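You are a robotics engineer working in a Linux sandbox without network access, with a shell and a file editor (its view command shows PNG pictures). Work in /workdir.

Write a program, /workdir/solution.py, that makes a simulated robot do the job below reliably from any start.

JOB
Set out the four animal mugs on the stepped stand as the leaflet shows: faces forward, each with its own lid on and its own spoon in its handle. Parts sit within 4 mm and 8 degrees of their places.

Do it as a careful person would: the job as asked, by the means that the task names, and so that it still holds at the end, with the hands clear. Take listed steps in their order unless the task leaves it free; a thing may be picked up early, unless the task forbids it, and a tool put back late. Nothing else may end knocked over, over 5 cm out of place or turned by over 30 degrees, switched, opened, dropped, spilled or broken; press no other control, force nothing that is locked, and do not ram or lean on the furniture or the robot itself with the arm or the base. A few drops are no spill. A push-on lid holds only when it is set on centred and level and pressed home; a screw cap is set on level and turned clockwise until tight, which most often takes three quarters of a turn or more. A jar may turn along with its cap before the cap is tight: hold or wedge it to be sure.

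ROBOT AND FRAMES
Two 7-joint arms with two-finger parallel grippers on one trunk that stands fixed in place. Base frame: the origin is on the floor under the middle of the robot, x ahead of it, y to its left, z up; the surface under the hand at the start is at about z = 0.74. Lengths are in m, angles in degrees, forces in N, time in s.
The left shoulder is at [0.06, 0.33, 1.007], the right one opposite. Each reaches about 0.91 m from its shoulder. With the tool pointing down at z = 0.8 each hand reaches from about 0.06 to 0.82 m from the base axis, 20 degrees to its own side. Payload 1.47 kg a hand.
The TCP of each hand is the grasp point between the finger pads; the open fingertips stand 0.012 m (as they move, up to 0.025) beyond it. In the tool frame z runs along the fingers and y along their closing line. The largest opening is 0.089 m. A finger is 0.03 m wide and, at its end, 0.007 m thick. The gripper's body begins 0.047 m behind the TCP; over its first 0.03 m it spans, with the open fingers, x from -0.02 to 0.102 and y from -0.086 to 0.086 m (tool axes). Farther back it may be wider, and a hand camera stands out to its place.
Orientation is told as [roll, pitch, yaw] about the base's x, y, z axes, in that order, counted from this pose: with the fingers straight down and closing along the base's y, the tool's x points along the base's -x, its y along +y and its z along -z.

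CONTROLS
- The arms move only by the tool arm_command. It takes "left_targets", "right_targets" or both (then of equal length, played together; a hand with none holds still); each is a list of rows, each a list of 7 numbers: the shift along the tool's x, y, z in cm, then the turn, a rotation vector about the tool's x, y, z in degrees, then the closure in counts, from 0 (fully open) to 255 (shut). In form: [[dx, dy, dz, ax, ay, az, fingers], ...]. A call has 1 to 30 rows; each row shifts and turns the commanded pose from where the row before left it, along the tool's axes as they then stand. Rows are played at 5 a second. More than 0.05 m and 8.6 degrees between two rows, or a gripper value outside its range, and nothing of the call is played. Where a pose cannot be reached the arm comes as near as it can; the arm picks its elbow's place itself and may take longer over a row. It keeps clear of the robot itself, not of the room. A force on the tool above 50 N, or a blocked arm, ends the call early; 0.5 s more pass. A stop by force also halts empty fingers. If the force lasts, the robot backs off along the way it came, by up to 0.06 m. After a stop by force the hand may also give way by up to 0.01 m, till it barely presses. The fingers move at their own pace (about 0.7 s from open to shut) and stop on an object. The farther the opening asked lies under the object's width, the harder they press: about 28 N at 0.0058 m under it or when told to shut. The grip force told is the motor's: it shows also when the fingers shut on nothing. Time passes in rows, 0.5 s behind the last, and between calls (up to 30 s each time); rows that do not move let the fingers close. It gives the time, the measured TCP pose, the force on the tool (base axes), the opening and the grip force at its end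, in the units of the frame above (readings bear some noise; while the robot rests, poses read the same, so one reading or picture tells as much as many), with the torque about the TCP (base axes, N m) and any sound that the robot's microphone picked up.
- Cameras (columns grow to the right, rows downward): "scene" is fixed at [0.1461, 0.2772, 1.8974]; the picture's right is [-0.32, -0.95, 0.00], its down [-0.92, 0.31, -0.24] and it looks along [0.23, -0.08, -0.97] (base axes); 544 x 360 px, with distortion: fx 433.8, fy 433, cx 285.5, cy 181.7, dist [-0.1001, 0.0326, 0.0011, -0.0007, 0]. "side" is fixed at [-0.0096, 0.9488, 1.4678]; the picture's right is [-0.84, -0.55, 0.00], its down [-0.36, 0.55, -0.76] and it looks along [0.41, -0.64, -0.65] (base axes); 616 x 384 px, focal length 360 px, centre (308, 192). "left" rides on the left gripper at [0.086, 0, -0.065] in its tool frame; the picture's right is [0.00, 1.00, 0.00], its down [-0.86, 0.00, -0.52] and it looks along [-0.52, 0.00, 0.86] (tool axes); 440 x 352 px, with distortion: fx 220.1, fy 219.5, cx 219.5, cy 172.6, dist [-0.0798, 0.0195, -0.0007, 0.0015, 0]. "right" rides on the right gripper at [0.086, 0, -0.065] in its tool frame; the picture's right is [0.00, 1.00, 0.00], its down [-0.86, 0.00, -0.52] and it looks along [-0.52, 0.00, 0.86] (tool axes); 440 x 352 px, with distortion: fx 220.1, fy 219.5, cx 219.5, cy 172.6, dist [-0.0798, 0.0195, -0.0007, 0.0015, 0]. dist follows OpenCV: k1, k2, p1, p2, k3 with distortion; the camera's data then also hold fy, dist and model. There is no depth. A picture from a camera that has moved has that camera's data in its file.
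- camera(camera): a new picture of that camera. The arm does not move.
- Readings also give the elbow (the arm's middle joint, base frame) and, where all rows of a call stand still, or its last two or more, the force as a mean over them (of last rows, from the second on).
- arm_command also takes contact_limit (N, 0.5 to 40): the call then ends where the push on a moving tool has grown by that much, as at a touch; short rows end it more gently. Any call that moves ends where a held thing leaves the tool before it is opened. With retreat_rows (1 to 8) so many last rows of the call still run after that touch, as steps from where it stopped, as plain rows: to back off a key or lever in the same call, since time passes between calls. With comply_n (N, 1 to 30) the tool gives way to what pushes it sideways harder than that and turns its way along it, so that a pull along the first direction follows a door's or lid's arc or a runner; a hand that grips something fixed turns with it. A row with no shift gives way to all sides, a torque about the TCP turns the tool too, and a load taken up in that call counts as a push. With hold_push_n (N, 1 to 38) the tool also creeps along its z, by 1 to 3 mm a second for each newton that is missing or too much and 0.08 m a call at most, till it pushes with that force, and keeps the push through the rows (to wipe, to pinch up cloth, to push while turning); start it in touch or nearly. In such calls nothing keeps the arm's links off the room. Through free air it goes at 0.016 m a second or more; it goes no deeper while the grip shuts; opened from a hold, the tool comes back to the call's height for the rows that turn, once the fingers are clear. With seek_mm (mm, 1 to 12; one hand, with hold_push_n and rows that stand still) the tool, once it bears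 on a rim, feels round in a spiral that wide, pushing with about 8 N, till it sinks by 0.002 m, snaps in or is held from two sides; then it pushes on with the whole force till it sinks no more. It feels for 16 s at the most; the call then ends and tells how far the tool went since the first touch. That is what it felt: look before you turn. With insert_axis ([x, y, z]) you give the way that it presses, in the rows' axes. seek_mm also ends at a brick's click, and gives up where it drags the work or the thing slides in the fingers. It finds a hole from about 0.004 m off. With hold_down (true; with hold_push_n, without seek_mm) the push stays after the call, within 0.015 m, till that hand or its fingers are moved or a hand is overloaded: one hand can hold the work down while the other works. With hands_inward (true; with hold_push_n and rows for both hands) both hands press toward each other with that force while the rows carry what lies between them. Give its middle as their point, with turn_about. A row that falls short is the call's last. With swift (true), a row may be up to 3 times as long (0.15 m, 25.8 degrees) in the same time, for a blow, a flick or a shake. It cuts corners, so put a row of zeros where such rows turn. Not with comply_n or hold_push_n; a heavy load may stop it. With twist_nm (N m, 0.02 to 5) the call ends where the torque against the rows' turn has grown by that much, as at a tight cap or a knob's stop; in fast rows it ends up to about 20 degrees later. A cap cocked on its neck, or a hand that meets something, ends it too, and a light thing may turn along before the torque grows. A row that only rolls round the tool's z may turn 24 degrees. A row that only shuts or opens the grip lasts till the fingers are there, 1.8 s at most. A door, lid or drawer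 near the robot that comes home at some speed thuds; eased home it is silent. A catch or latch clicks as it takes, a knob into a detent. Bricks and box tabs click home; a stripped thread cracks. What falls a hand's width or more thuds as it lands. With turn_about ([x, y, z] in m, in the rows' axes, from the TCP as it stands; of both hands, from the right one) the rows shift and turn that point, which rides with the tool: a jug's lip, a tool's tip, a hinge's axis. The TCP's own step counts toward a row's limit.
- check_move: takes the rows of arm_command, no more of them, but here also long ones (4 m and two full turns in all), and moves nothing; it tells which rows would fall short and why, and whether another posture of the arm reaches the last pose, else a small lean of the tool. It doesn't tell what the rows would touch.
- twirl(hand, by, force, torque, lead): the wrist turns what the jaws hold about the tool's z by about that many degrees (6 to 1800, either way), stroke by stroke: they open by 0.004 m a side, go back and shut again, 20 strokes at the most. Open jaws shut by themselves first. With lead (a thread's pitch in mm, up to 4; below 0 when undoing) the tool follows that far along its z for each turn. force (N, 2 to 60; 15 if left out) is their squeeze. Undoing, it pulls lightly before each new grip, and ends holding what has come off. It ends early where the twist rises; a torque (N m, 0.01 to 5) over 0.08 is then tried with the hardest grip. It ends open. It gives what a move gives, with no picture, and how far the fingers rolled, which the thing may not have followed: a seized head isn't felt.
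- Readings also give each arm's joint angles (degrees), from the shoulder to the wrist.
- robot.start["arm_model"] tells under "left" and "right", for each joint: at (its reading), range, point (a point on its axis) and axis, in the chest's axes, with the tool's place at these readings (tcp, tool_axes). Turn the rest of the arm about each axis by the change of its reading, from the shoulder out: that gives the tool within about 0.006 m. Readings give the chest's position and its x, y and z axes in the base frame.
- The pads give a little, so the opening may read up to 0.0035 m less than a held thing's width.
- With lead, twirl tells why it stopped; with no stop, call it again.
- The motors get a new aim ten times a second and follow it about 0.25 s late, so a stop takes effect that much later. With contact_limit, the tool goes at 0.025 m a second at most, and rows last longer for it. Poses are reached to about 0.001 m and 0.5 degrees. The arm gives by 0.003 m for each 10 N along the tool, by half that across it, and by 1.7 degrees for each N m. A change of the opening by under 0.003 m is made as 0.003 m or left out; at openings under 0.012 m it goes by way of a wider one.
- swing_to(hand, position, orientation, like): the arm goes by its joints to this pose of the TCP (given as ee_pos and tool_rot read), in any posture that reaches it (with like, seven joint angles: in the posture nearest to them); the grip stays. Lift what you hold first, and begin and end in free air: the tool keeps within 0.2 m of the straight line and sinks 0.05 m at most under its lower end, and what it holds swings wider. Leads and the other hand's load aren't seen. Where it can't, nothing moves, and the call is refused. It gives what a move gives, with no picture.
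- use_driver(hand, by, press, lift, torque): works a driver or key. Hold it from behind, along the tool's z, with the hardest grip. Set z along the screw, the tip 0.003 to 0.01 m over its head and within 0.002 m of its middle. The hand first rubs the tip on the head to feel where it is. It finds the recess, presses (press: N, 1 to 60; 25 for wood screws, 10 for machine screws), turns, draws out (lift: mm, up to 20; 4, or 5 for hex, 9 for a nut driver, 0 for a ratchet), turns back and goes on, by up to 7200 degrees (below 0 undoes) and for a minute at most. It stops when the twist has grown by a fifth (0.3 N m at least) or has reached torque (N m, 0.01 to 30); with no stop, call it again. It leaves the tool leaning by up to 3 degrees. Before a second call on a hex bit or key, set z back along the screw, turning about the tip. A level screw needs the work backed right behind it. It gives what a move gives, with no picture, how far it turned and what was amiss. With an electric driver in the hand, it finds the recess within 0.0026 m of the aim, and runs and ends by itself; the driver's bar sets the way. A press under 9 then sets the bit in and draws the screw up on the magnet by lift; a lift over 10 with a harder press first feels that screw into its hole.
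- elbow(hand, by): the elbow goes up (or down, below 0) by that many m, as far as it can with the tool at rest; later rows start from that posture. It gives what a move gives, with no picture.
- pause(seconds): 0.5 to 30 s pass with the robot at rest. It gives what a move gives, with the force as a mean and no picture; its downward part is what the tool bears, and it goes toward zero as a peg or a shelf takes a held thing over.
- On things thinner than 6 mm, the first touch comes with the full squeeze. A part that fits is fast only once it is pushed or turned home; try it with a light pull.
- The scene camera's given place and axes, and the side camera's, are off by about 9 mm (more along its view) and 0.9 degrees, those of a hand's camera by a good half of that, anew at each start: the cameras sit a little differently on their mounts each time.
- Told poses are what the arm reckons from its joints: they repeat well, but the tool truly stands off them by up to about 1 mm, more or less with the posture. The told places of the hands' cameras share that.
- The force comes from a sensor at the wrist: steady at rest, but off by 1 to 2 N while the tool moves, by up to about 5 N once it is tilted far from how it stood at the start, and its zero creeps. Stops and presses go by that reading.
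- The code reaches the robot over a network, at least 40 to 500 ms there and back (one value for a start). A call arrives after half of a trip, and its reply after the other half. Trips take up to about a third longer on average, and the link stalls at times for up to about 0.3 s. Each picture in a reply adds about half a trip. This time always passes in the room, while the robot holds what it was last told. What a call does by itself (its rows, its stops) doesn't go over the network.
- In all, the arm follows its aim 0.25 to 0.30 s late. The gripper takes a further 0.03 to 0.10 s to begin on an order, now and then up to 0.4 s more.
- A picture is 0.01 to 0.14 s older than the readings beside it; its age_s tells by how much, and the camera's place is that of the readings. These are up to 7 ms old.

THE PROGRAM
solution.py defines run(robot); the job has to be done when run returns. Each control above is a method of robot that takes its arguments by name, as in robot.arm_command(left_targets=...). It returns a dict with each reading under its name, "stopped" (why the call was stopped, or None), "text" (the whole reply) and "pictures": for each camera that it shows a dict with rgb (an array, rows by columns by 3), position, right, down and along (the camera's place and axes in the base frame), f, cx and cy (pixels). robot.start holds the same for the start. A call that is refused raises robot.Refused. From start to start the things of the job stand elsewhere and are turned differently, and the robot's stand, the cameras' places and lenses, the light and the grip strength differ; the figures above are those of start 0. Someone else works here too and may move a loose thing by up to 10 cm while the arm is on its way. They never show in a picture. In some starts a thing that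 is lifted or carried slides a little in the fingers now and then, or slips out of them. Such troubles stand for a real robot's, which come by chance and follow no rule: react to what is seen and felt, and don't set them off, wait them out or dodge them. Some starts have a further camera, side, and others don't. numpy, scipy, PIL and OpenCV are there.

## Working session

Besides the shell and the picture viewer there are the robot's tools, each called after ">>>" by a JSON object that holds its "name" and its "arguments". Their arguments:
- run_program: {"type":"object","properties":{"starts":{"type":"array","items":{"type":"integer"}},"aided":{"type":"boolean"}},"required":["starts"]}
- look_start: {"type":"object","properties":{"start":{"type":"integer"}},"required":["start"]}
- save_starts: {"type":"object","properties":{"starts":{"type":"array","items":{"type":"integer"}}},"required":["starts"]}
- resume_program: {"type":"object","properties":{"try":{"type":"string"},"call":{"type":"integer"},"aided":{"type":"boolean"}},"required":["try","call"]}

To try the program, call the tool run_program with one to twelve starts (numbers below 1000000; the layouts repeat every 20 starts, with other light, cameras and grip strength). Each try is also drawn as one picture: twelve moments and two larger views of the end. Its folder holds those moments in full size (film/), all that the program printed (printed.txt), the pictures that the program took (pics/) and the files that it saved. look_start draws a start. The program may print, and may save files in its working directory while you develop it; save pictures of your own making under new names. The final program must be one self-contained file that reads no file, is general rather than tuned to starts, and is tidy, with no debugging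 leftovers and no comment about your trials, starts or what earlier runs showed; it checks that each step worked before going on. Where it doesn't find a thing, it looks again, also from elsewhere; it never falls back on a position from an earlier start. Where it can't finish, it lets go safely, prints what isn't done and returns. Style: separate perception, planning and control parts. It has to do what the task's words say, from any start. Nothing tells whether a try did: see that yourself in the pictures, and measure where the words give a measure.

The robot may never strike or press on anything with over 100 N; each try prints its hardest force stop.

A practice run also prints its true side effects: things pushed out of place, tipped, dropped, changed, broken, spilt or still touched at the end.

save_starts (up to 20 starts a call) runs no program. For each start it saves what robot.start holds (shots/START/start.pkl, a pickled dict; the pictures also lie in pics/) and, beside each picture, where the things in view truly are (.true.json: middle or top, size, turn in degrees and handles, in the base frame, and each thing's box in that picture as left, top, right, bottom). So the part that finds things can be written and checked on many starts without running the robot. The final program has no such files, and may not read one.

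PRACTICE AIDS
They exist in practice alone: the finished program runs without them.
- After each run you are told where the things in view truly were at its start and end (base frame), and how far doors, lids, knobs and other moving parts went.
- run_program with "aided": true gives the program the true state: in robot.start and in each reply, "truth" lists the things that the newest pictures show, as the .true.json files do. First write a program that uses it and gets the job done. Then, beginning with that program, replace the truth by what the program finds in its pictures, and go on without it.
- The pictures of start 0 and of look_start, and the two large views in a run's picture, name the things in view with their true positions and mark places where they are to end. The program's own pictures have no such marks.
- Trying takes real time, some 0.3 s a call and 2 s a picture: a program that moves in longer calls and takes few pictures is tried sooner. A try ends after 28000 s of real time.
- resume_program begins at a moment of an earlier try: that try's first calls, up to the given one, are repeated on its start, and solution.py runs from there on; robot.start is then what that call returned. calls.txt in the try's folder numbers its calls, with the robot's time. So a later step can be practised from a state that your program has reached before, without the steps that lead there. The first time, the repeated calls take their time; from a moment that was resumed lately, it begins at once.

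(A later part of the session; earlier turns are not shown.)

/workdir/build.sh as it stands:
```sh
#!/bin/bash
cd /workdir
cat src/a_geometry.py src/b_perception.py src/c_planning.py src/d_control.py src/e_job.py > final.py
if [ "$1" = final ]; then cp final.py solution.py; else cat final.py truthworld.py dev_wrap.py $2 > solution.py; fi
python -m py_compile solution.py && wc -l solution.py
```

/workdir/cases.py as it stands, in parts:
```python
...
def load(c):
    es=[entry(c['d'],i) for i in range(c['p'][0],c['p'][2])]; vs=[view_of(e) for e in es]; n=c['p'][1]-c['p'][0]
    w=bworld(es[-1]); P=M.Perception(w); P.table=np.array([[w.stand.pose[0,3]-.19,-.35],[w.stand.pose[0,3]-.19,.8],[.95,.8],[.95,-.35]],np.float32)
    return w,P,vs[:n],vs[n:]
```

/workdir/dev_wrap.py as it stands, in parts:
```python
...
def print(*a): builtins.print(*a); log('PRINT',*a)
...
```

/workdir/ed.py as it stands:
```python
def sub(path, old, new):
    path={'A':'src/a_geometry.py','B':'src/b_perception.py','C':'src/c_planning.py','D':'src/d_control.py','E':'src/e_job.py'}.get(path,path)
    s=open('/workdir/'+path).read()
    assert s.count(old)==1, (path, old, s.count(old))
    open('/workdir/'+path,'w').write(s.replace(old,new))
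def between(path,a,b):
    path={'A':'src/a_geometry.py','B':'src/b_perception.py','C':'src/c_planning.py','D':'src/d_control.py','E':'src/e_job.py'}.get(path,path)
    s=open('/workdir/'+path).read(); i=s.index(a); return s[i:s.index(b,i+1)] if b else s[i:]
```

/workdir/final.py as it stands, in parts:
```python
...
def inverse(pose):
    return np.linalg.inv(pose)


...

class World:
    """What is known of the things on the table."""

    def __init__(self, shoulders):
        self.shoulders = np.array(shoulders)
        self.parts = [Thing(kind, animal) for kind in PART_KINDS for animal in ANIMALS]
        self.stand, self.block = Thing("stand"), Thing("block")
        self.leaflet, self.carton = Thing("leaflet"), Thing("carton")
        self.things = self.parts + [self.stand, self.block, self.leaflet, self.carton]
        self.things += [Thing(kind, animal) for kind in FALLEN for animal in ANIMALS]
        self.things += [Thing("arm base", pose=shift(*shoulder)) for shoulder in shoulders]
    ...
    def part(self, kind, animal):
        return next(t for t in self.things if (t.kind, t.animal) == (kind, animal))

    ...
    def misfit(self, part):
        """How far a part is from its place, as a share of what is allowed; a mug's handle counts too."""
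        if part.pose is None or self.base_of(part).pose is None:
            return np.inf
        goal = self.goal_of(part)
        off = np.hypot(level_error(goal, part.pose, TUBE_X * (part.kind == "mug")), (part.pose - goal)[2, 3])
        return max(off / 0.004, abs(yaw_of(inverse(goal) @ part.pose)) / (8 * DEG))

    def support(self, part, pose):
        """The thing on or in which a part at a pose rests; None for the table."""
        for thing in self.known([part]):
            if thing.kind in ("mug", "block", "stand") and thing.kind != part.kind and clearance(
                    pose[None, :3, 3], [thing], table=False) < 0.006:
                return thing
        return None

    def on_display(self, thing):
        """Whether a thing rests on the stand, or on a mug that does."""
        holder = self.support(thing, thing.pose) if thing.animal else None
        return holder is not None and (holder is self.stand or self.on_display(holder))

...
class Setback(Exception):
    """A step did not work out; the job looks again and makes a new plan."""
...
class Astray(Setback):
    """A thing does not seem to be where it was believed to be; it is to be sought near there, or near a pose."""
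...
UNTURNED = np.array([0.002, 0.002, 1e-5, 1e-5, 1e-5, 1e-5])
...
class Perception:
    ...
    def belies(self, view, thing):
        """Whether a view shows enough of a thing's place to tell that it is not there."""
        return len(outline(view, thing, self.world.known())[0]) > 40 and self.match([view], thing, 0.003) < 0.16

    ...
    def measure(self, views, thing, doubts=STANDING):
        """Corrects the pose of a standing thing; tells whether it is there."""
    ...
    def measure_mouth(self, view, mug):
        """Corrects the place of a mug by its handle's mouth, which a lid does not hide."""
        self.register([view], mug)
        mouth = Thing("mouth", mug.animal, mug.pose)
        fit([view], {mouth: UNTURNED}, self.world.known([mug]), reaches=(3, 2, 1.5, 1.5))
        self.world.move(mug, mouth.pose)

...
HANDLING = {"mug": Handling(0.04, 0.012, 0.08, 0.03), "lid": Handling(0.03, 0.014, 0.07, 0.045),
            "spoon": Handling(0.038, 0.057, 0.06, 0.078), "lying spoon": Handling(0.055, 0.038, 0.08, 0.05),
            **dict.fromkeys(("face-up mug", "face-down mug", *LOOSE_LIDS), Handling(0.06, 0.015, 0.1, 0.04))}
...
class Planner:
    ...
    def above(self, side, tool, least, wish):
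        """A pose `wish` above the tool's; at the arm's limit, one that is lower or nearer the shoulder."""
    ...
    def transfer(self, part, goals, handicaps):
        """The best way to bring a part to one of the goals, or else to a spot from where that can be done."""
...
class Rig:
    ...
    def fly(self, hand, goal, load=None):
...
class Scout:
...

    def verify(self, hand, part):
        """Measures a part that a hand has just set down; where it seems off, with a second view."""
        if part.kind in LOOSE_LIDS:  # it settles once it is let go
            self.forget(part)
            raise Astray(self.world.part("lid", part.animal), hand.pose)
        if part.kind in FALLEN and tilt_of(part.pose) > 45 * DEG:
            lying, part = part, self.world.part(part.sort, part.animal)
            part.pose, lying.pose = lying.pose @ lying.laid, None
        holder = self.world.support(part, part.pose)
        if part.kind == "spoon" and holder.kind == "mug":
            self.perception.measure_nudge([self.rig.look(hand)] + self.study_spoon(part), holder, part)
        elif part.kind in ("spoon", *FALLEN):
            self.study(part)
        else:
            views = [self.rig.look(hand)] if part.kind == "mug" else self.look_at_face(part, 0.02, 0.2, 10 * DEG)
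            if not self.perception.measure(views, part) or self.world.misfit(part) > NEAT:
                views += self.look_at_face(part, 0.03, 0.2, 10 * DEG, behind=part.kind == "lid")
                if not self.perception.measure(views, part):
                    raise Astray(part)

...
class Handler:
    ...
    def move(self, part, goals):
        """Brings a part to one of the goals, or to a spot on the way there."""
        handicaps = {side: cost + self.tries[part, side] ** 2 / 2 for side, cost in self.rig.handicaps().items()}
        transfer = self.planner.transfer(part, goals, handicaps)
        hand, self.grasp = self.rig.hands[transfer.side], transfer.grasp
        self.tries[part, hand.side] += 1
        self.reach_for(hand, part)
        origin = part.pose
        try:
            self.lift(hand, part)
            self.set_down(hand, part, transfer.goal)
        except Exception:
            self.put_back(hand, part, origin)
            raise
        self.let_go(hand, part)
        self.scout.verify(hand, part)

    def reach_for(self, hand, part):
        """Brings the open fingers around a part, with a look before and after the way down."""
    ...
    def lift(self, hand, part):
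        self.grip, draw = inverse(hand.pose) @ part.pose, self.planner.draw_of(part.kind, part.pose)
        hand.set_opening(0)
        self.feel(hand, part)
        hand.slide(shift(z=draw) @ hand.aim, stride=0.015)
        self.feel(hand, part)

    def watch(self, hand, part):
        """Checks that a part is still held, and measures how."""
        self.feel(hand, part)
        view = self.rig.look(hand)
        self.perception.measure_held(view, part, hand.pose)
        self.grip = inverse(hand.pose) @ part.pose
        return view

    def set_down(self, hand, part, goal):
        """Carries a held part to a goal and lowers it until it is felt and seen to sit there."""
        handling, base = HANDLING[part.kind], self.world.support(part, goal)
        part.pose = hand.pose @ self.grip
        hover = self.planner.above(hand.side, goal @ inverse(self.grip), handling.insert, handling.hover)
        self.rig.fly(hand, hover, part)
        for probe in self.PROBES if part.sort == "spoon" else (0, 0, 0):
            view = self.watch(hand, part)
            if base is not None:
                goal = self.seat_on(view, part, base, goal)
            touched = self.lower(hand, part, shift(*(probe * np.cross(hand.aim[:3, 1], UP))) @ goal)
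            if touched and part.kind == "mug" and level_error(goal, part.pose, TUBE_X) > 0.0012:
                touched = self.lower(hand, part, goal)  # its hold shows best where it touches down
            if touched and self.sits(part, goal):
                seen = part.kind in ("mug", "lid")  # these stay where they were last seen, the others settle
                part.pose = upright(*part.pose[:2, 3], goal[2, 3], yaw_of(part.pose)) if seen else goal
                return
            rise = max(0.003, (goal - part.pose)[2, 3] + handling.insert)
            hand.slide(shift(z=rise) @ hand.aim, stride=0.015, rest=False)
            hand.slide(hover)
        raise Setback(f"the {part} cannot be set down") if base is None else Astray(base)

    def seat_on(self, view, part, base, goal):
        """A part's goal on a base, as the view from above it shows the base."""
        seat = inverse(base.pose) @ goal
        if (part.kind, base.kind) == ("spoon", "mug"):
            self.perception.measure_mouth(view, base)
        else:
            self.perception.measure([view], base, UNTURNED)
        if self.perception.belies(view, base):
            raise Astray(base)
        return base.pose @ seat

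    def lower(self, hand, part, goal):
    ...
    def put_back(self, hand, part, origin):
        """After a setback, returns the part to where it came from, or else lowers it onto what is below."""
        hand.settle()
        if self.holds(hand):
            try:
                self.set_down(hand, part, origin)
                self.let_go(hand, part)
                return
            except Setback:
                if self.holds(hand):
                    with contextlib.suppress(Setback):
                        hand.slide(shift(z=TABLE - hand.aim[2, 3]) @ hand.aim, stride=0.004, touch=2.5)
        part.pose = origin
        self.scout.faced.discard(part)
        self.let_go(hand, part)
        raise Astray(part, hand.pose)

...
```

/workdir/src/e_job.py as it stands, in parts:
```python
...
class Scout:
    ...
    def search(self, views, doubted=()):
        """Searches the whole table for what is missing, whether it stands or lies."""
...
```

```bash
cd /workdir && cat > end044.txt <<'EOF'
6100: 390 209 -89 449 289 -89 448 306 -88 451 242 -89 451 133 -90 451 151 -91 451 88 -89 333 286 -89 333 305 -89 333 240 -89 337 131 -89 336 148 -89 338 84 -89
6121: 403 190 4 321 244 6 302 243 6 367 249 6 476 255 4 459 255 3 522 258 4 330 128 3 311 127 2 376 130 4 485 141 4 468 140 4 531 145 4
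6142: 377 200 -92 439 275 -91 440 294 -91 438 229 -92 434 120 -91 435 137 -92 433 73 -91 324 279 -92 324 297 -92 321 233 -91 318 124 -92 319 142 -92 316 77 -92
6163: 385 160 -90 445 238 -90 446 255 -90 445 192 -89 444 83 -90 445 99 -89 444 37 -90 328 237 -91 328 256 -91 327 191 -90 330 83 -90 330 101 -90 330 37 -90
6184: 448 255 -92 513 330 -92 513 347 -92 510 284 -92 506 174 -93 508 193 -94 504 128 -93 396 334 -93 397 352 -94 393 288 -93 388 180 -93 389 197 -93 386 135 -92
6205: 526 309 -174 610 258 -174 626 260 -174 564 253 -174 456 240 -174 474 242 -175 410 236 -174 597 372 -174 615 374 -173 550 367 -174 443 355 -174 462 358 -174 398 351 -174
6226: 562 244 -11 498 318 -11 480 321 -11 544 309 -11 651 288 -12 634 292 -12 697 279 -12 476 204 -12 459 207 -11 521 194 -11 628 175 -11 611 178 -11 673 166 -11
6247: 435 260 -90 496 337 -92 496 355 -92 495 290 -91 495 182 -90 495 199 -92 495 136 -90 379 338 -91 380 355 -91 378 291 -91 380 182 -90 381 200 -91 380 135 -89
6268: 407 249 88 344 174 88 344 156 87 346 220 88 350 331 86 349 313 86 353 377 88 458 170 88 458 152 88 460 216 87 466 325 87 465 307 87 468 372 87
6289: 491 306 -174 574 255 -174 591 257 -174 527 250 -175 421 238 -174 439 240 -174 375 233 -174 563 370 -174 581 372 -174 517 365 -174 408 353 -174 426 355 -173 362 348 -174
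6310: 558 202 -92 621 278 -91 622 297 -91 621 231 -91 617 123 -91 617 142 -92 617 78 -92 505 281 -92 506 298 -93 503 235 -93 501 127 -92 502 145 -92 500 81 -92
6331: 413 151 -90 474 229 -90 475 246 -90 474 182 -91 473 73 -91 474 92 -91 472 26 -91 358 229 -90 359 247 -91 358 182 -90 358 74 -90 358 91 -90 358 27 -90
EOF
cat > chk2.py <<'EOF'
import sys,glob,pickle,numpy as np
R={'bunny':(-95,60),'frog':(60,60),'fox':(-95,-55),'koala':(60,-55)}
def rot(a): a=np.radians(a); return np.array([[np.cos(a),-np.sin(a)],[np.sin(a),np.cos(a)]])
E=[]
for l in open(sys.argv[2]):
    n,rest=l.split(':'); v=np.array(rest.split(),float).reshape(13,3); s=v[0].copy()
    log=pickle.load(open(f'runs/{sys.argv[1]}_start{n}/log.pkl','rb'))[1]
    P=log[-1]['belief'][('stand',None)]; yaw=np.degrees(np.arctan2(P[1,0],P[0,0])); s[2]=s[2]+np.clip((yaw-s[2]+180)%360-180,-.5,.5)
    e=[]
    for i,a in enumerate(R):
        for p,x in zip(v[1+3*i:4+3*i],(17.5,0,64)): e.append(rot(-s[2])@(p[:2]-s[:2])-R[a]-np.array((x,0)))
    e=np.array(e); E.append(e); d=np.linalg.norm(e,axis=1)
    print(n,'yaw %.2f/%d'%(yaw,v[0,2]),'worst %.1f #%d'%(d.max(),d.argmax()),'mean',e.mean(0).round(1))
E=np.array(E).reshape(-1,4,3,2)
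for k,nm in enumerate(('mug','lid','spoon')): print(nm,'mean by animal',E[:,:,k].mean(0).round(1).tolist(),'sd',E[:,:,k].std((0,1)).round(2))
EOF
python chk2.py 044 end044.txt
```

```text
6100 yaw -88.86/-89 worst 2.3 #5 mean [-0.9 -0.1]
6121 yaw 4.46/4 worst 2.8 #8 mean [-0.1 -0.3]
6142 yaw -91.72/-92 worst 2.4 #11 mean [ 0.3 -0.8]
6163 yaw -89.86/-90 worst 2.9 #8 mean [-0.4 -0.7]
6184 yaw -92.12/-92 worst 3.1 #11 mean [0.1 0.1]
6205 yaw -173.66/-174 worst 2.0 #10 mean [-0.4 -0. ]
6226 yaw -11.15/-11 worst 2.0 #8 mean [ 0.8 -0.2]
6247 yaw -90.25/-90 worst 2.1 #8 mean [0.3 0. ]
6268 yaw 87.86/88 worst 2.3 #3 mean [ 0.7 -0.2]
6289 yaw -173.83/-174 worst 1.8 #7 mean [-0.4 -0.5]
6310 yaw -91.75/-92 worst 3.3 #5 mean [-0.8  0.8]
6331 yaw -90.10/-90 worst 1.8 #1 mean [-0.2  0.4]
mug mean by animal [[-0.1, 0.4], [0.4, 0.1], [0.0, -0.5], [-0.0, -0.4]] sd [0.64 0.83]
lid mean by animal [[-0.3, 0.5], [0.1, 0.6], [-0.5, -0.3], [-0.2, -0.3]] sd [0.98 0.86]
spoon mean by animal [[-0.0, 0.6], [0.0, -0.2], [-0.2, -1.3], [-0.2, -0.5]] sd [0.89 1.23]
```

```bash
cd /workdir && grep -E "^[a-z]+ (mug|lid|spoon) |placed|nudge|SETBACK" runs/044_start6184/dev.txt | sed 's/  */ /g' | cut -c1-130 | sed -n 5,60p; echo; grep -E "^[a-z]+ (mug|lid|spoon) " runs/044_start6268/dev.txt | sed 's/  */ /g' | cut -c1-100; tail -22 runs/044_start6268/dev.txt | grep -v shows | cut -c1-120
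```

```text
koala mug left grasp[ 0. 0. -140.] w0.073 cost0.7 t 183.5
 SETBACK move n126 p29: the koala mug was not as expected
koala mug left grasp[ 0. 0. -140.] w0.073 cost1.2 t 217.4
 n164 p38 placed koala mug togoal[-1. -0.5 -0. -3.7]
koala mug right grasp[ 0. 0. -140.] w0.073 cost1.7 t 257.8
 n187 p43 placed koala mug togoal[-0.7 -1.6 0. 0.2]
fox mug left grasp[ 0. 0. 140.] w0.073 cost1.7 t 290.2
 n211 p48 placed fox mug togoal[ 0.7 0.1 -0. -0.3]
frog lid left grasp[ 0. 0. 180.] w0.017 cost0.0 t 338.0
 n244 p55 placed frog lid togoal[-0.9 0.8 -0. -1.9]
bunny lid left grasp[0. 0. 0.] w0.017 cost0.0 t 382.8
 n278 p62 placed bunny lid togoal[ 0.8 -0.3 -0. 1.1]
koala lid left grasp[ 0. 0. 180.] w0.017 cost0.0 t 425.7
 n311 p69 placed koala lid togoal[-0.5 0.5 -0. 0.2]
fox lid left grasp[ 0. 0. 180.] w0.017 cost0.0 t 467.6
 n346 p76 placed fox lid togoal[-0.6 0.1 -0. -0.1]
frog spoon left grasp[ 0. -6. 0.] w0.0063 cost0.8 t 515.2
 n378 p83 nudge frog mug d[ 0. 0.4 -0.9] misfit0.36 
 n378 p83 placed frog spoon togoal[-0. -0. 0. 0.]
bunny spoon left grasp[0. 0. 0.] w0.0063 cost1.0 t 561.3
 n409 p90 nudge bunny mug d[-0.9 0.2 -0.7] misfit0.40 
 n409 p90 placed bunny spoon togoal[-0. 0. 0. 0.]
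koala spoon left grasp[0. 0. 0.] w0.0063 cost0.7 t 607.3
 n440 p97 nudge koala mug d[-0.3 -0. -1.5] misfit0.96 
 n440 p97 placed koala spoon togoal[ 0. -0. 0. -0.]
fox spoon left grasp[0. 0. 0.] w0.0063 cost0.8 t 651.9
 n471 p104 nudge fox mug d[-0.9 0.4 -2.2] misfit0.41 
 n471 p104 placed fox spoon togoal[-0. -0. 0. -0.]
koala spoon left grasp[0. 0. 0.] w0.0063 cost1.1 t 699.9
 n500 p110 placed koala spoon togoal[171. 136.3 -36. 20.7]
koala lid left grasp[ 0. 0. 180.] w0.017 cost0.5 t 742.4
 n527 p116 placed koala lid togoal[191.9 -4. -89. 93.8]
koala mug right grasp[ 0. 0. -140.] w0.073 cost2.2 t 782.5
 n556 p122 placed koala mug togoal[-0.1 -2.3 0. 0.2]
koala lid right grasp[ 0. 0. 180.] w0.017 cost0.0 t 824.8
 n582 p127 placed koala lid togoal[-0.2 0.1 -0. 0.4]
koala spoon right grasp[0. 0. 0.] w0.0063 cost0.7 t 866.2
 n611 p134 nudge koala mug d[-0.8 0.5 -0.3] misfit0.78 
 n611 p134 placed koala spoon togoal[ 0. 0. -0. -0.]

frog mug left grasp[ 0. 0. 180.] w0.073 cost1.0 t 148.4
bunny mug left grasp[ 0. 0. 180.] w0.073 cost0.0 t 192.2
koala mug left grasp[ 0. 0. -140.] w0.073 cost0.7 t 233.2
fox mug left grasp[ 0. 0. -140.] w0.073 cost0.9 t 272.8
frog lid left grasp[ 0. 0. 180.] w0.017 cost0.0 t 327.6
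bunny lid right grasp[0. 0. 0.] w0.017 cost0.2 t 390.2
koala lid left grasp[ 0. 0. 180.] w0.017 cost0.0 t 453.6
fox lid right grasp[ 0. 0. 180.] w0.017 cost1.0 t 516.3
frog spoon left grasp[0. 0. 0.] w0.0063 cost0.6 t 597.6
bunny spoon left grasp[0. 0. 0.] w0.0063 cost0.7 t 668.4
koala spoon left grasp[0. 0. 0.] w0.0063 cost0.7 t 728.2
fox spoon left grasp[0. 0. 0.] w0.0063 cost0.3 t 787.9
fox spoon left grasp[0. 0. 0.] w0.0063 cost0.8 t 843.3
fox lid left grasp[ 0. 0. 180.] w0.017 cost0.0 t 894.1
fox mug left grasp[ 0. 0. 140.] w0.073 cost1.2 t 953.0
fox lid left grasp[ 0. 0. 180.] w0.017 cost0.5 t 985.6
fox spoon right grasp[ 0. -6. 0.] w0.0063 cost2.0 t 1037.2
  n604 p128 measure stand ok m0.76 d[ 0. -0. -0.] 
  n604 p128 measure stand ok m0.76 d[-0. -0. -0.] 
  n604 p128 measure stand ok m0.76 d[-0.  0. -0.] 
PRINT All parts are in their places.
end n607 p128 t 1125.2 cpu 81 attempts [1, 1, 1, 2, 1, 1, 1, 2, 1, 1, 1, 2]
```

```bash
cd /workdir && awk '/^koala mug/{p=1} /^(fox|frog|bunny) |^koala (lid|spoon)/{p=0} p' runs/044_start6184/dev.txt | grep -v shows | sed 's/  */ /g' | cut -c1-130 | sed -n 10,60p; echo; awk '/^fox (mug|spoon)/{p=1} /^(koala|frog|bunny) |^fox (lid)/{p=0} p' runs/044_start6268/dev.txt | grep -v shows | sed 's/  */ /g' | cut -c1-130 | head -32
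```

```text
koala mug left grasp[ 0. 0. -140.] w0.073 cost1.2 t 217.4
 n138 p32 measure koala mug ok m0.64 d[ 0.9 1.1 -0.1] 
 n141 p33 measure koala mug ok m0.60 d[ 0.2 0.2 -0.1] 
 n149 p34 held koala mug m0.48 d[-0.2 -1.2 -2.3 1.2 1.1 -0.1] togoal[-1.7 -1.7 27.4 1.3 1.1 -0.3] 
 n149 p34 measure stand ok m0.67 d[-0.6 -1.2 -0. ] 
 n153 p35 held koala mug m0.52 d[ 0.1 -0. -0.3 0.2 -0. -0.1] togoal[ 1.7 1.4 2. 0.3 -0.1 0.1] 
 n157 p36 held koala mug m0.52 d[-0.2 0.3 -0.3 0.1 0.1 -0.2] togoal[ 0.3 0. 1.9 0. 0.4 -0.1] 
 n161 p37 measure stand ok m0.81 d[-0.3 0.1 -0. ] 
 n161 p37 measure koala mug ok m0.55 d[-1.5 -0. -3.5] 
 n164 p38 measure stand ok m0.80 d[-0.1 0.5 -0. ] 
 n164 p38 measure koala mug ok m0.51 d[-0.2 0.1 -0.1] 
 n164 p38 placed koala mug togoal[-1. -0.5 -0. -3.7]
koala mug right grasp[ 0. 0. -140.] w0.073 cost1.7 t 257.8
 n171 p39 measure stand ok m0.76 d[-0.2 1.6 -0. ] 
 n171 p39 measure koala mug ok m0.56 d[-0.5 2.3 0.2] 
 n174 p40 measure stand ok m0.73 d[ 0.2 -0.3 -0. ] 
 n174 p40 measure koala mug ok m0.48 d[ 0.4 -0. -0. ] 
 n179 p41 held koala mug m0.51 d[-1. -0.3 -1. -0.1 0.2 -0.4] togoal[-0.9 -1.7 29.1 -0.2 0.2 -0.5] 
 n179 p41 measure stand ok m0.73 d[-0.1 -0.3 -0. ] 
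 n183 p42 held koala mug m0.49 d[ 0.6 0.7 0.4 0.3 -0.1 0. ] togoal[-0.1 -0.9 -0.4 0.2 0.1 0. ] 
 n187 p43 measure stand ok m0.75 d[0.1 0.7 0. ] 
 n187 p43 measure koala mug ok m0.55 d[-0.5 0.1 0.1] 
 n187 p43 placed koala mug togoal[-0.7 -1.6 0. 0.2]
koala mug right grasp[ 0. 0. -140.] w0.073 cost2.2 t 782.5
 n536 p117 measure stand ok m0.72 d[-0.4 1.6 -0. ] 
 n536 p117 measure koala mug ok m0.54 d[ 0.4 1.9 -0.3] 
 n539 p118 measure stand ok m0.71 d[ 0.2 0.2 -0. ] 
 n539 p118 measure koala mug ok m0.47 d[0.4 0.6 0. ] 
 n544 p119 held koala mug m0.50 d[-0.8 -0.9 -1.5 -0. 0.3 -0.4] togoal[-0.5 -2.9 28.3 -0.1 0.4 -0.5] 
 n544 p119 measure stand ok m0.73 d[-0.2 -0.4 -0. ] 
 n548 p120 held koala mug m0.50 d[0.2 0.3 0.5 0.1 0.1 0.1] togoal[ 0.1 -1.4 -0.1 0.1 -0.2 0.1] 
 n552 p121 measure stand ok m0.72 d[-0.2 0.5 -0. ] 
 n552 p121 measure koala mug ok m0.54 d[-0.4 -0.2 0.1] 
 n556 p122 measure stand ok m0.74 d[0.1 0.1 0. ] 
 n556 p122 measure koala mug ok m0.53 d[ 0.1 -0.1 0. ] 
 n556 p122 placed koala mug togoal[-0.1 -2.3 0. 0.2]

fox mug left grasp[ 0. 0. -140.] w0.073 cost0.9 t 272.8
 n140 p33 measure fox mug ok m0.65 d[ 0.1 0.7 -0. ] 
 n143 p34 measure fox mug ok m0.71 d[-0.1 -0.4 -0.1] 
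 n150 p35 held fox mug m0.58 d[-0.1 0.2 0.1 -0. 0.1 0.2] togoal[ 0.4 0.4 29.8 -0. -0. -0. ] 
 n150 p35 measure stand ok m0.72 d[-0. 0.2 -0. ] 
 n154 p36 held fox mug m0.63 d[-0.2 0.3 -0. 0.1 0.1 -0.1] togoal[-0. -0.5 0.5 0. 0. -0.1] 
 n158 p37 measure stand ok m0.77 d[0.2 0. 0. ] 
 n158 p37 measure fox mug ok m0.63 d[-0. -0.4 0.1] 
 n158 p37 placed fox mug togoal[-0.2 -0.9 -0. -0. ]
 n162 p38 measure frog lid ok m0.62 d[ 0.7 1.9 -0.1] 
 n162 p38 marks frog lid [0.02, 0.05]
 n166 p39 measure frog lid ok m0.60 d[ 0.3 -1.6 -0.1] 
 n166 p39 marks frog lid [1.55, 1.52]
fox spoon left grasp[0. 0. 0.] w0.0063 cost0.3 t 787.9
 n441 p94 held fox spoon m0.46 d[ 0. -0.1 -0. -0.2 -0. 0. ] togoal[-0.1 -0.4 78.2 -0.1 -0. -0.2] 
 n441 p94 measure stand ok m0.82 d[ 0.2 0.2 -0. ] 
 n441 p94 base fox mug d[-0.6 0.6 -0. ] 
 n445 p95 held fox spoon m0.22 d[ 0. -2.2 0. -0.9 -0. 0. ] togoal[ 0.2 -1.8 -0.5 -0.9 -0. 0.3] 
 n453 p97 measure stand ok m0.80 d[-0.1 0.4 -0. ] 
 n453 p97 nudge fox mug d[-0.8 0.4 -1.2] misfit0.94 
 n453 p97 placed fox spoon togoal[ 0. 0. -0. 0.]
fox spoon left grasp[0. 0. 0.] w0.0063 cost0.8 t 843.3
 n470 p101 held fox spoon m0.34 d[ 0. -1.1 0. -0.5 -0. 0. ] togoal[-123.2 -117.6 41.7 -0.2 0.9 -175.5] 
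 n470 p101 measure block ok m0.49 d[-0. -0.7 -0. ] 
 n474 p102 held fox spoon m0.23 d[ 0. -0.4 0. -0.2 -0. -0. ] togoal[-123.1 -118.6 -35.5 0.2 0.1 -175. ] 
 n482 p103 measure block ok m0.55 d[ 0.1 -0.4 -0.5] 
 n482 p103 placed fox spoon togoal[-123.3 -118.3 -36. -175.8]
fox mug left grasp[ 0. 0. 140.] w0.073 cost1.2 t 953.0
 n517 p110 measure stand ok m0.81 d[ 0. 0.2 -0. ] 
 n517 p110 measure fox mug ok m0.65 d[ 1.2 0.1 -0.7] 
 n520 p111 measure stand ok m0.84 d[-0.2 -0.6 -0. ] 
 n520 p111 measure fox mug ok m0.68 d[-0.2 -0.3 0. ] 
```

```bash
cd /workdir && python - <<'EOF'
import re,glob,numpy as np,collections
def nums(l,key):
    m=re.search(key+r'\[([^\]]*)\]',l); return np.array(m.group(1).split(),float) if m else None
for pre in ('044','02[789]','03[1-7]'):
    D=collections.defaultdict(list); E=collections.defaultdict(list); B=collections.defaultdict(list); M=collections.defaultdict(list)
    for f in glob.glob(f'runs/{pre}_*/dev.txt'):
        for l in open(f):
            if ' nudge ' in l:
                a=l.split()[3]; D[a].append(nums(l,' d')[2]); e=nums(l,'err')
                M[a].append(float(re.search(r'misfit([\d.]+)',l).group(1)))
                if e is not None: E[a].append(e)
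            if ' base ' in l:
                e=nums(l,'err')
                if e is not None: B[l.split()[3]].append(e)
    print(pre)
    for a in D: print(' ',a,len(D[a]),'dyaw %.2f sd %.2f'%(np.mean(D[a]),np.std(D[a])),'misfit med %.2f max %.2f'%(np.median(M[a]),np.max(M[a])),*(('err after',np.mean(E[a],0).round(2),np.std(E[a],0).round(2),'before',np.mean(B[a],0).round(2),np.std(B[a],0).round(2)) if E[a] else ()))
EOF
grep -n "NUDGED\|filled handle\|\"mouth\"" src/*.py | head; sed -n '/^def shape_of/,/^def /p' src/b_perception.py | head -90
```

```text
044
  frog 12 dyaw -0.73 sd 0.78 misfit med 0.35 max 0.71
  bunny 12 dyaw -0.33 sd 0.61 misfit med 0.25 max 0.40
  koala 13 dyaw -0.45 sd 0.41 misfit med 0.27 max 0.96
  fox 12 dyaw -1.08 sd 0.62 misfit med 0.49 max 0.94
02[789]
  frog 36 dyaw -0.81 sd 0.82 misfit med 0.38 max 0.88 err after [-0.48  0.14  0.   -0.54] [0.56 0.62 0.   0.47] before [ 0.04  0.08  0.   -0.  ] [0.72 0.54 0.   0.33]
  bunny 36 dyaw -0.23 sd 0.51 misfit med 0.26 max 0.54 err after [-0.43 -0.18  0.    0.03] [0.64 0.73 0.   0.49] before [ 0.16 -0.21  0.    0.03] [0.58 0.66 0.   0.38]
  koala 36 dyaw -0.61 sd 0.61 misfit med 0.29 max 0.63 err after [-0.39 -0.06  0.   -0.11] [0.61 0.7  0.   0.48] before [ 0.03 -0.04  0.    0.  ] [0.67 0.62 0.   0.36]
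  fox 36 dyaw -1.04 sd 0.63 misfit med 0.45 max 1.39 err after [-0.61  0.15  0.   -0.48] [0.67 0.74 0.   0.62] before [-0.16  0.1   0.    0.  ] [0.49 0.72 0.   0.33]
03[1-7]
  frog 3 dyaw 0.57 sd 0.73 misfit med 0.46 max 0.49 err after [-0.43  0.    0.03  0.37] [0.47 0.36 0.05 0.26] before [-0.17  0.57  0.03  0.1 ] [0.17 0.34 0.05 0.22]
  bunny 4 dyaw -0.25 sd 0.63 misfit med 0.27 max 0.40 err after [-0.23 -0.25  0.    0.28] [0.49 0.32 0.   0.48] before [0.   0.08 0.   0.  ] [0.42 0.24 0.   0.16]
  koala 4 dyaw 0.23 sd 0.63 misfit med 0.23 max 0.52 err after [-0.4  -0.05  0.02 -0.15] [0.1  0.39 0.04 0.22] before [ 0.52 -0.72  0.01 -0.66] [2.1  1.51 0.03 1.96]
  fox 3 dyaw 0.07 sd 0.63 misfit med 0.14 max 0.29 err after [-0.23  0.07  0.   -0.  ] [0.12 0.61 0.   0.5 ] before [0.33 0.   0.   0.23] [0.78 0.62 0.   0.17]
src/b_perception.py:194:    if kind == "mouth":
src/b_perception.py:197:    if kind == "filled handle":
src/b_perception.py:319:NUDGED = np.array([0.002, 0.0003, 1e-5, 1e-5, 1e-5, 3 * DEG])
src/b_perception.py:697:        mouth = Thing("mouth", mug.animal, mug.pose)
src/b_perception.py:704:        handle, others = Thing("filled handle", mug.animal, mug.pose), self.world.known([mug, spoon])
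src/b_perception.py:706:        fit(views, {handle: NUDGED}, others)
def shape_of(kind, animal):
    if kind == "mug":
        return Shape([lathe((0, 0.032), (0.010, 0.036), (0.03, 0.0378), (MUG_HEIGHT, MUG_RADIUS)),
                      lathe((0.0105, TUBE_RADIUS), (TUBE_TOP, TUBE_RADIUS), x=TUBE_X)],
                     [circle(0, 0, MUG_HEIGHT, MUG_RADIUS, 48), circle(0, 0, MUG_HEIGHT, MUG_BORE, 48),
                      circle(TUBE_X, 0, TUBE_TOP, TUBE_RADIUS, 20), circle(TUBE_X, 0, 0.0658, TUBE_BORE, 20)])
    if kind == "body":
        return Shape(shape_of("mug", animal).pieces[:1])
    if kind == "handle":
        return Shape(shape_of("mug", animal).pieces[1:], shape_of("mug", animal).creases[2:])
    if kind == "mouth":
        return Shape([lathe((TUBE_TOP - 0.002, TUBE_RADIUS), (TUBE_TOP, TUBE_RADIUS), x=TUBE_X)],
                     shape_of("mug", animal).creases[3:])
    if kind == "filled handle":
        handle, spoon = shape_of("handle", animal), shape_of("spoon", animal)
        return Shape(handle.pieces + [Piece(piece.points + (TUBE_X, 0, SPOON_SEAT)) for piece in spoon.pieces],
                     handle.creases)
    if kind == "lid":
        return Shape([lathe((LID_EDGE - 0.0005, LID_RADIUS), (LID_EDGE, LID_RADIUS), (0.018, 0.012)),
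                      lathe((0.016, 0.008), (0.0337, 0.0088), (KNOB_TOP - 0.001, 0.004)),
                      loft(EARS[animal], 1), loft(EARS[animal], -1)])
    if kind == "spoon":
        return Shape([lathe((0, 0.0032), (0.075, 0.0033)), loft(SPOON_BOWL)])
    if kind == "earless lid":  # with the underside too
        return Shape([lathe((0, PLUG_RADIUS), (PLUG_HEIGHT, PLUG_RADIUS)), shape_of("lid", animal).pieces[1],
                      lathe((PLUG_HEIGHT, LID_RADIUS), (LID_EDGE, LID_RADIUS), (0.018, 0.012))])
    if kind == "crown":  # a lid's knob and ears
        return Shape(shape_of("lid", animal).pieces[1:])
    if kind == "askew lid":
        return Shape(shape_of("earless lid", animal).pieces + shape_of("lid", animal).pieces[2:])
    if kind == "upturned lid":  # its ears may lie at any side
        return Shape([Piece(carry(LID_LAID, piece.points)) for piece in shape_of("earless lid", animal).pieces])
    if kind == "ring":
        return Shape([lathe((0, RING_RADII[1]), (0.004, RING_RADII[1]))])
    if kind in FALLEN:
        sort, laid = FALLEN[kind]
        return Shape([Piece(carry(laid, piece.points)) for piece in shape_of(sort, animal).pieces],
                     [carry(laid, loop) for loop in shape_of(sort, animal).creases], laid[:3, 2])
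    if kind == "stand":
        (x, y), (low, high) = STAND_HALF, STEP_EDGES
        return Shape([box((-x, x), (-y, 0.01), (0, low)), box((-x, x), (RISER, y), (0, high))],
                     [rectangle((-x, x), (-y, y), low), rectangle((-x, x), (RISER, y), high)]
                     + [circle(u, v, z + 0.0003, r, 48) for u, v, z in RINGS.values() for r in RING_RADII])
    if kind == "block":
        return Shape([box((-0.1045, 0.1045), (-0.0275, 0.0275), (0, SOCKET_FLOOR))]
                     + [lathe((0.007, 0.012), (SOCKET_TOP, 0.012), x=x) for x in SOCKETS],
                     [circle(x, 0, SOCKET_TOP, r, 20) for x in SOCKETS for r in (0.005, 0.012)])
    if kind == "leaflet":
        width, height = LEAFLET_SIZE
        return Shape([box((-width / 2, width / 2), (0, 0.002), (0, height), turn(x=-LEAFLET_LEAN))])
    if kind == "carton":
        width, depth, height = CARTON_SIZE
        return Shape([box((-width / 2, width / 2), (0, depth), (0, height))])
    return Shape([])


def hidden_by(things, points, eye, slack):
```

```bash
cd /workdir && cat > t_x.py <<'EOF'
from ed import *
sub('A','''class World:
    """What is known of the things on the table."""
''','''class Place:
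    """Where a part is to rest. It is tied to the thing that bears it, if any, and so follows that thing's pose."""

    def __init__(self, base, pose):
        self.base, self.seat = base, pose if base is None else inverse(base.pose) @ pose

    @property
    def pose(self):
        return self.seat if self.base is None else self.base.pose @ self.seat


class World:
    """What is known of the things on the table."""
''')
sub('A','''    def on_display(self, thing):
''','''    def place(self, part, pose):
        return Place(self.support(part, pose), pose)

    def on_display(self, thing):
''')
sub('E','''        hand, self.grasp = self.rig.hands[transfer.side], transfer.grasp
        self.tries[part, hand.side] += 1
        self.reach_for(hand, part)
        origin = part.pose
        try:
            self.lift(hand, part)
            self.set_down(hand, part, transfer.goal)
''','''        hand, self.grasp, place = self.rig.hands[transfer.side], transfer.grasp, self.world.place(part, transfer.goal)
        self.tries[part, hand.side] += 1
        self.reach_for(hand, part)
        origin = self.world.place(part, part.pose)
        try:
            self.lift(hand, part)
            self.set_down(hand, part, place)
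''')
sub('E','''    def set_down(self, hand, part, goal):
        """Carries a held part to a goal and lowers it until it is felt and seen to sit there."""
        handling, base = HANDLING[part.kind], self.world.support(part, goal)
        part.pose = hand.pose @ self.grip
        hover = self.planner.above(hand.side, goal @ inverse(self.grip), handling.insert, handling.hover)
        self.rig.fly(hand, hover, part)
        for probe in self.PROBES if part.sort == "spoon" else (0, 0, 0):
            view = self.watch(hand, part)
            if base is not None:
                goal = self.seat_on(view, part, base, goal)
''','''    def set_down(self, hand, part, place):
        """Carries a held part to a place and lowers it until it is felt and seen to sit there."""
        handling, part.pose = HANDLING[part.kind], hand.pose @ self.grip
        hover = self.planner.above(hand.side, place.pose @ inverse(self.grip), handling.insert, handling.hover)
        self.rig.fly(hand, hover, part)
        for probe in self.PROBES if part.sort == "spoon" else (0, 0, 0):
            view = self.watch(hand, part)
            if place.base is not None:
                self.scout.confirm_base(view, part, place.base)
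            goal = place.pose
''')
sub('E','''        raise Setback(f"the {part} cannot be set down") if base is None else Astray(base)

    def seat_on(self, view, part, base, goal):
        """A part's goal on a base, as the view from above it shows the base."""
        seat = inverse(base.pose) @ goal
        if (part.kind, base.kind) == ("spoon", "mug"):
            self.perception.measure_mouth(view, base)
        else:
            self.perception.measure([view], base, UNTURNED)
        if self.perception.belies(view, base):
            raise Astray(base)
        return base.pose @ seat
''','''        raise Setback(f"the {part} cannot be set down") if place.base is None else Astray(place.base)
''')
sub('E','''    def verify(self, hand, part):
''','''    def confirm_base(self, view, part, base):
        """Checks and measures, in a hand's view from above, the thing on which a held part is to be set."""
        if (part.kind, base.kind) == ("spoon", "mug"):
            self.perception.measure_mouth(view, base)
        else:
            self.perception.measure([view], base, UNTURNED)
        if self.perception.belies(view, base):
            raise Astray(base)

    def verify(self, hand, part):
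''')
sub('E','''        part.pose = origin
''','''        part.pose = origin.pose
''')
EOF
python t_x.py && ./build.sh && awk 'length>120{print FILENAME": "FNR}' final.py; grep -n "seat_on" *.py src/*.py | head; sed -n 1,150p src/b_perception.py
```

```text
2479 solution.py
t_x.py:48:                goal = self.seat_on(view, part, base, goal)
t_x.py:62:    def seat_on(self, view, part, base, goal):


# =============================================================================
# Perception
# =============================================================================

def ramp(values, low, high):
    return np.clip((values - low) / (high - low), 0, 1)


def sample(image, pixels):
    """The image's values at an array of rows of pixel positions; zero outside it."""
    return cv2.remap(image, pixels.astype(np.float32), None, cv2.INTER_LINEAR)


class Camera:
    """What a hand camera's pictures share: how it sits on its mount, and its colour cast."""

    def __init__(self):
        self.mount = np.eye(4)
        self.calibrated = False
        self.wood = None  # the table's chroma


class View:
    """A picture without lens distortion, with maps of its tints and edges."""
    BORDER = 16

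    def __init__(self, camera, picture, tool, opening):
        self.camera = camera
        self.told = shift(*picture["position"])
        axes = np.array([picture["right"], picture["down"], picture["along"]]).T
        self.told[:3, :3] = Rotation.from_matrix(axes).as_matrix()
        self.focal = picture["f"]
        self.centre = np.array([picture["cx"], picture["cy"]]) + self.BORDER
        lens = [[picture["f"], 0, picture["cx"]], [0, picture.get("fy", picture["f"]), picture["cy"]], [0, 0, 1]]
        self.lens = np.array([[self.focal, 0, self.centre[0]], [0, self.focal, self.centre[1]], [0, 0, 1]])
        rows, columns = picture["rgb"].shape[:2]
        u, v = cv2.initUndistortRectifyMap(np.array(lens), np.array(picture.get("dist", np.zeros(5))), None, self.lens,
                                           (columns + 2 * self.BORDER, rows + 2 * self.BORDER), cv2.CV_32FC1)
        self.rgb = cv2.remap(picture["rgb"].astype(np.float32), u, v, cv2.INTER_CUBIC,
                             borderMode=cv2.BORDER_REPLICATE).clip(0, 255)
        framed = (u > 2) & (u < columns - 3) & (v > 2) & (v < 0.915 * rows)
        self.free = (framed & ~self.fingers(tool, opening)).astype(np.float32)
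        self.legible = self.free * ramp(self.rgb.max(2), 254, 244).clip(0.03, 1)  # clipped colours mislead
        self.tints = self.find_tints()
        self.grain = self.find_grain()

    @property
    def pose(self):
        return self.told @ self.camera.mount

    def pixels(self, seen):
        """Where points given in the camera's frame show."""
        return self.centre + self.focal * seen[..., :2] / np.maximum(seen[..., 2:], 1e-3)

    def project(self, points):
        return self.pixels(carry(inverse(self.pose), points))

    def level(self, height):
        """The homography from x and y on a level plane to the picture."""
        return self.lens @ (inverse(self.pose) @ shift(z=height))[:3, [0, 1, 3]]

    def cover(self, clouds, margin=0):
        """Mask of the picture within the hulls of clouds of points in the camera's frame."""
        mask = np.zeros(self.rgb.shape[:2], np.uint8)
        for seen in clouds:
            if (seen[:, 2] > 0.005).any():
                hull = cv2.convexHull(self.pixels(seen).clip(-4000, 4000).round().astype(np.int32))
                cv2.fillConvexPoly(mask, hull, 1)
        return cv2.dilate(mask, cv2.getStructuringElement(cv2.MORPH_ELLIPSE, (2 * margin + 1,) * 2)) > 0

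    def silhouette(self, things, margin=0):
        return self.cover([carry(inverse(self.pose) @ thing.pose, piece.points)
                           for thing in things for piece in shape_of(thing.kind, thing.animal).pieces], margin)

    def fingers(self, tool, opening):
        to_camera = inverse(self.pose) @ tool
        links = [finger_points(opening, side, outline) for side in (-1, 1)
                 for outline in (FINGER_OUTLINE[:8], FINGER_OUTLINE[6:])]
        return self.cover([carry(to_camera, link) for link in links], 4 if self.camera.calibrated else 18)

    def find_tints(self):
        """How much each pixel looks like each glaze, pale or wooden, judged against the table's colour."""
        logs = np.log(cv2.GaussianBlur(self.rgb, (0, 0), 0.8) + 4)
        chroma = logs[..., :2] - logs[..., 1:]
        if self.camera.wood is None:
            on_table = self.project(grid(np.arange(0.25, 0.7, 0.01), np.arange(-0.3, 0.75, 0.01), [TABLE]))[None]
            found = sample(chroma, on_table)[sample(self.legible, on_table) > 0.9]
            found = found[found.sum(1) > np.percentile(found.sum(1), 40)]
            found = found[::1 + len(found) // 600]
            alike = np.linalg.norm(found[:, None] - found, axis=2) < 0.05
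            self.camera.wood = found[alike[np.argmax(alike.sum(1))]].mean(0)
        chroma -= self.camera.wood - (0.24, 0.32)  # now zero for white
        warm, red = chroma @ np.float32([0.6, 0.8]), chroma @ np.float32([0.8, -0.6])
        lit = ramp(self.rgb.max(2), 18, 36)
        pale = ramp(warm, 0.30, 0.16) * ramp(np.abs(red), 0.16, 0.08) * lit
        return {"frog": ramp(-red, 0.12, 0.3) * lit, "fox": ramp(warm, 0.53, 0.68) * ramp(red, -0.1, 0) * lit,
                "bunny": ramp(red, 0.08, 0.17) * ramp(warm, 0.5, 0.38) * lit,
                "koala": pale * ramp(warm, 0.14, 0.02), "pale": pale,
                "wood": ramp(np.abs(warm - 0.4), 0.22, 0.14) * ramp(np.abs(red), 0.14, 0.08) * lit}

    def find_grain(self):
        """The direction of the edges as a double-angle vector, whose length tells how clear they are."""
        smooth = cv2.GaussianBlur(self.rgb, (0, 0), 0.8)
        scale = 8 * (cv2.GaussianBlur(smooth, (0, 0), 2) + 20)
        du, dv = cv2.Sobel(smooth, -1, 1, 0) / scale, cv2.Sobel(smooth, -1, 0, 1) / scale
        tensor = cv2.GaussianBlur(np.dstack([(du * du).sum(2), (dv * dv).sum(2), (du * dv).sum(2)]), (0, 0), 0.9)
        uu, vv, uv = np.moveaxis(tensor, 2, 0)
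        return np.dstack([uu - vv, 2 * uv]) * (self.free / (uu + vv + 0.06 ** 2))[..., None]

    def edges(self, pixels, normals, reach):
        """How far along each normal the nearest clear edge lies, and how clear it is."""
        steps = np.arange(-reach - 3, reach + 3.1, 0.5)
        profile = sample(self.rgb, pixels[:, None] + steps[:, None] * normals[:, None])
        slope = 2 * gaussian_filter1d(profile, 1.4, axis=1, order=1) / (profile.mean(1, keepdims=True) + 20)
        slope, steps = np.linalg.norm(slope, axis=2)[:, 4:-4], steps[4:-4]
        left, middle, right = slope[:, :-2], slope[:, 1:-1], slope[:, 2:]
        peaks = middle * ((middle >= left) & (middle > right))
        best = np.arange(len(pixels)), np.argmax(peaks * np.exp(-(steps[1:-1] / reach) ** 2), axis=1)
        bend = np.minimum(left - 2 * middle + right, -1e-9)[best]
        return steps[1:-1][best[1]] + (0.25 * (left - right)[best] / bend).clip(-0.5, 0.5), peaks[best]


# --- Models of the things, and their outlines in a view ----------------------

class Piece:
    """A convex piece of a thing's shape."""

    def __init__(self, *clouds):
        self.points = np.vstack(clouds)
        self.planes = np.unique(ConvexHull(self.points).equations.round(5), axis=0)
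        self.centre = (self.points.min(0) + self.points.max(0)) / 2
        self.radius = np.linalg.norm(self.points - self.centre, axis=1).max()

    def hides(self, points, eye, slack):
        """Which points lie behind or in this piece, made smaller by `slack`, as seen from the eye."""
        hidden = np.linalg.norm(np.cross(unit(points - eye), self.centre - eye), axis=1) < self.radius - slack
        if hidden.any():
            start = points[hidden] @ self.planes[:, :3].T + self.planes[:, 3] + slack
            end = self.planes[:, :3] @ eye + self.planes[:, 3] + slack
            crossing = start / np.where(start == end, 1e-12, start - end)
            enters = np.where(start > 0, np.where(end > 0, np.inf, crossing), 0).max(1)
            hidden[hidden] = enters < np.where(end > 0, crossing, 1).min(1, where=start <= 0, initial=1)
        return hidden


@dataclass
class Shape:
    pieces: list
```

```bash
cd /workdir && ls -t *.py | head -70 | tr '\n' ' '; echo; cat pv.py | head -50; cat truthworld.py; ls shots | tr '\n' ' ' | cut -c1-400; grep -l "random" *.py | tr '\n' ' '
```

```text
solution.py final.py t_x.py chk2.py chk.py dev_wrap.py dev_slip.py t_fp.py t_loose.py cases.py loose.py sheet2.py dev_both.py dev_flip.py dev_look.py dev_flip_data.py pv.py t_sp.py t_hc.py t_hs.py t_survey.py dev_tip.py t_drop.py t_tr.py t_hd2.py t_sp3.py t_rg.py t_hd.py t_diff2.py t_reg.py t_tab.py t_sp2.py t_rev.py t_push.py t_diff.py t_acc2.py t_acc.py dev_drop.py t_ls.py t_slide.py t_nb.py t_moved.py odd.py dev_redo.py t_lv.py t_vis.py t_aim.py t_stage.py t_v5.py t_ly.py t_v4.py ed.py t_p.py t_route.py t_v3.py t_base.py t_s0.py t_v2.py t_close.py t_det.py t_dots2.py t_dots.py truthworld.py t_tint.py t_shape.py t_v.py t_cal.py t1.py data.py t_plan.py 
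from data import *
import sys,time,os
exe('src/a_geometry.py','src/b_perception.py','src/c_planning.py','truthworld.py')
import __main__ as M
globals().update({k:v for k,v in M.__dict__.items() if not k.startswith('__')})
def mkview(e,cams): 
    r=e['read']; side=e['side']; pose=M.shift(*r[side+'_ee_pos']); pose[:3,:3]=M.Rotation.from_euler('xyz',r[side+'_tool_rot'],degrees=True).as_matrix()
    v=M.View(cams[e['side']],e['pic'],pose@M.FINGERS_DOWN,r[side+'_grip_width']); v.e=e; v.tool=pose@M.FINGERS_DOWN; return v
def tworld(e):
    w=M.World([[.06,.33,1.007],[.06,-.33,1.007]]); P=M.truth_poses(e['truth'].values())
    for t in w.things: t.pose=P.get((t.kind,t.animal))
    return w
def draw(v,things,others=(),scale=3,crop=None,gain=1.2,mask=True,spacing=2.5):
    rgb=v.rgb*gain
    if mask: rgb=rgb+(1-v.free[...,None])*np.array([0,0,50])
    im=cv2.resize(rgb.clip(0,255).astype(np.uint8)[:,:,::-1],None,fx=scale,fy=scale,interpolation=cv2.INTER_CUBIC)
    for t in things:
        P,n=M.outline(v,t,others,spacing)
        if len(P):
            for u in v.project(M.carry(t.pose,P)): cv2.circle(im,(int(round((u[0]+.5)*scale-.5)),int(round((u[1]+.5)*scale-.5))),1 if scale>2 else 0,(255,255,0),-1)
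    if crop is not None:
        c,h=crop; c=v.project(c); c=np.clip(np.round(c),h,np.array(v.rgb.shape[1::-1])-h).astype(int); im=im[(c[1]-h)*scale:(c[1]+h)*scale,(c[0]-h)*scale:(c[0]+h)*scale]
    return np.ascontiguousarray(im)
def six(T): return np.r_[1000*T[:3,3],np.degrees(M.rotvec_of(T))]
def cams_of(d):
    m=pickle.load(open('mounts.pkl','rb'))[d]; cams={}
    for s,(mount,wood) in m.items():
        c=cams[s]=M.Camera(); c.mount=mount; c.wood=wood; c.calibrated=True
    return cams
def part_of(w,e): a,k=e['tag'].split('_')[:2]; return w.part(k,a)
def run_dir(s): return sorted(glob.glob(f'runs/*_start{s}'))[-1]
_LL={}
def entry(s,i):
    d=run_dir(s) if not isinstance(s,str) else s
    if d not in _LL: _LL.clear(); _LL[d]=pickle.load(open(d+'/log.pkl','rb'))[1]
    e=dict(_LL[d][i]); e['pic']=dict(e['pic']); e['pic']['rgb']=cv2.imdecode(e['pic']['rgb'],1); e['i']=i; e['final_mounts']=_LL[d][-1]['mounts']; return e
def view_of(e):
    cams={}
    for s,(m,w,c) in e['final_mounts'].items():
        k=cams[s]=M.Camera(); k.mount=m; k.wood=w; k.calibrated=True
    return mkview(e,cams)
def bworld(e):
    w=M.World([[.06,.33,1.007],[.06,-.33,1.007]])
    for t in w.things: t.pose=e['belief'].get((t.kind,t.animal))
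    return w
def tagpart(w,e): a,k=e['tag'].split(':')[0].split('_'); return w.part(k,a)
import json
def raw_views(d,ref,lo,hi,opening=None):
    """views of an unaided run's pictures, with the mounts of the dev entry ref"""
    cams={}
# development helpers: truth -> poses
NAMES={'pink china spoon':('spoon','bunny'),'green china spoon':('spoon','frog'),'orange china spoon':('spoon','fox'),'grey china spoon':('spoon','koala'),
 'stepped mug stand':('stand',None),'spoon block':('block',None),'mug display leaflet':('leaflet',None)}
for _a in ANIMALS:
    for _k in ('mug','lid'): NAMES[f'{_a} {_k}']=(_k,_a)
def truth_pose(t):
    kind=NAMES[t['name']][0]; c=t['centre']; T=upright(c[0],c[1],t['foot_top_z'][0],t['yaw']*DEG)
    if kind=='mug': T=T@shift(x=-0.0175)
    if kind=='leaflet': T=T@shift(y=-0.0965)
    return T
def truth_poses(things): return {NAMES[t['name']]:truth_pose(t) for t in things if t['name'] in NAMES}
0 1 10 1005 1010 11 12 123456 13 14 15 16 17 18 19 2 20 21 25 3 30 4 5 50 6 7 70 8 9 999999 
dev_flip_data.py dev_slip.py dev_tip.py final.py loose.py solution.py t_base.py t_close.py t_ly.py t_nb.py t_rev.py t_rg.py t_vis.py 
```

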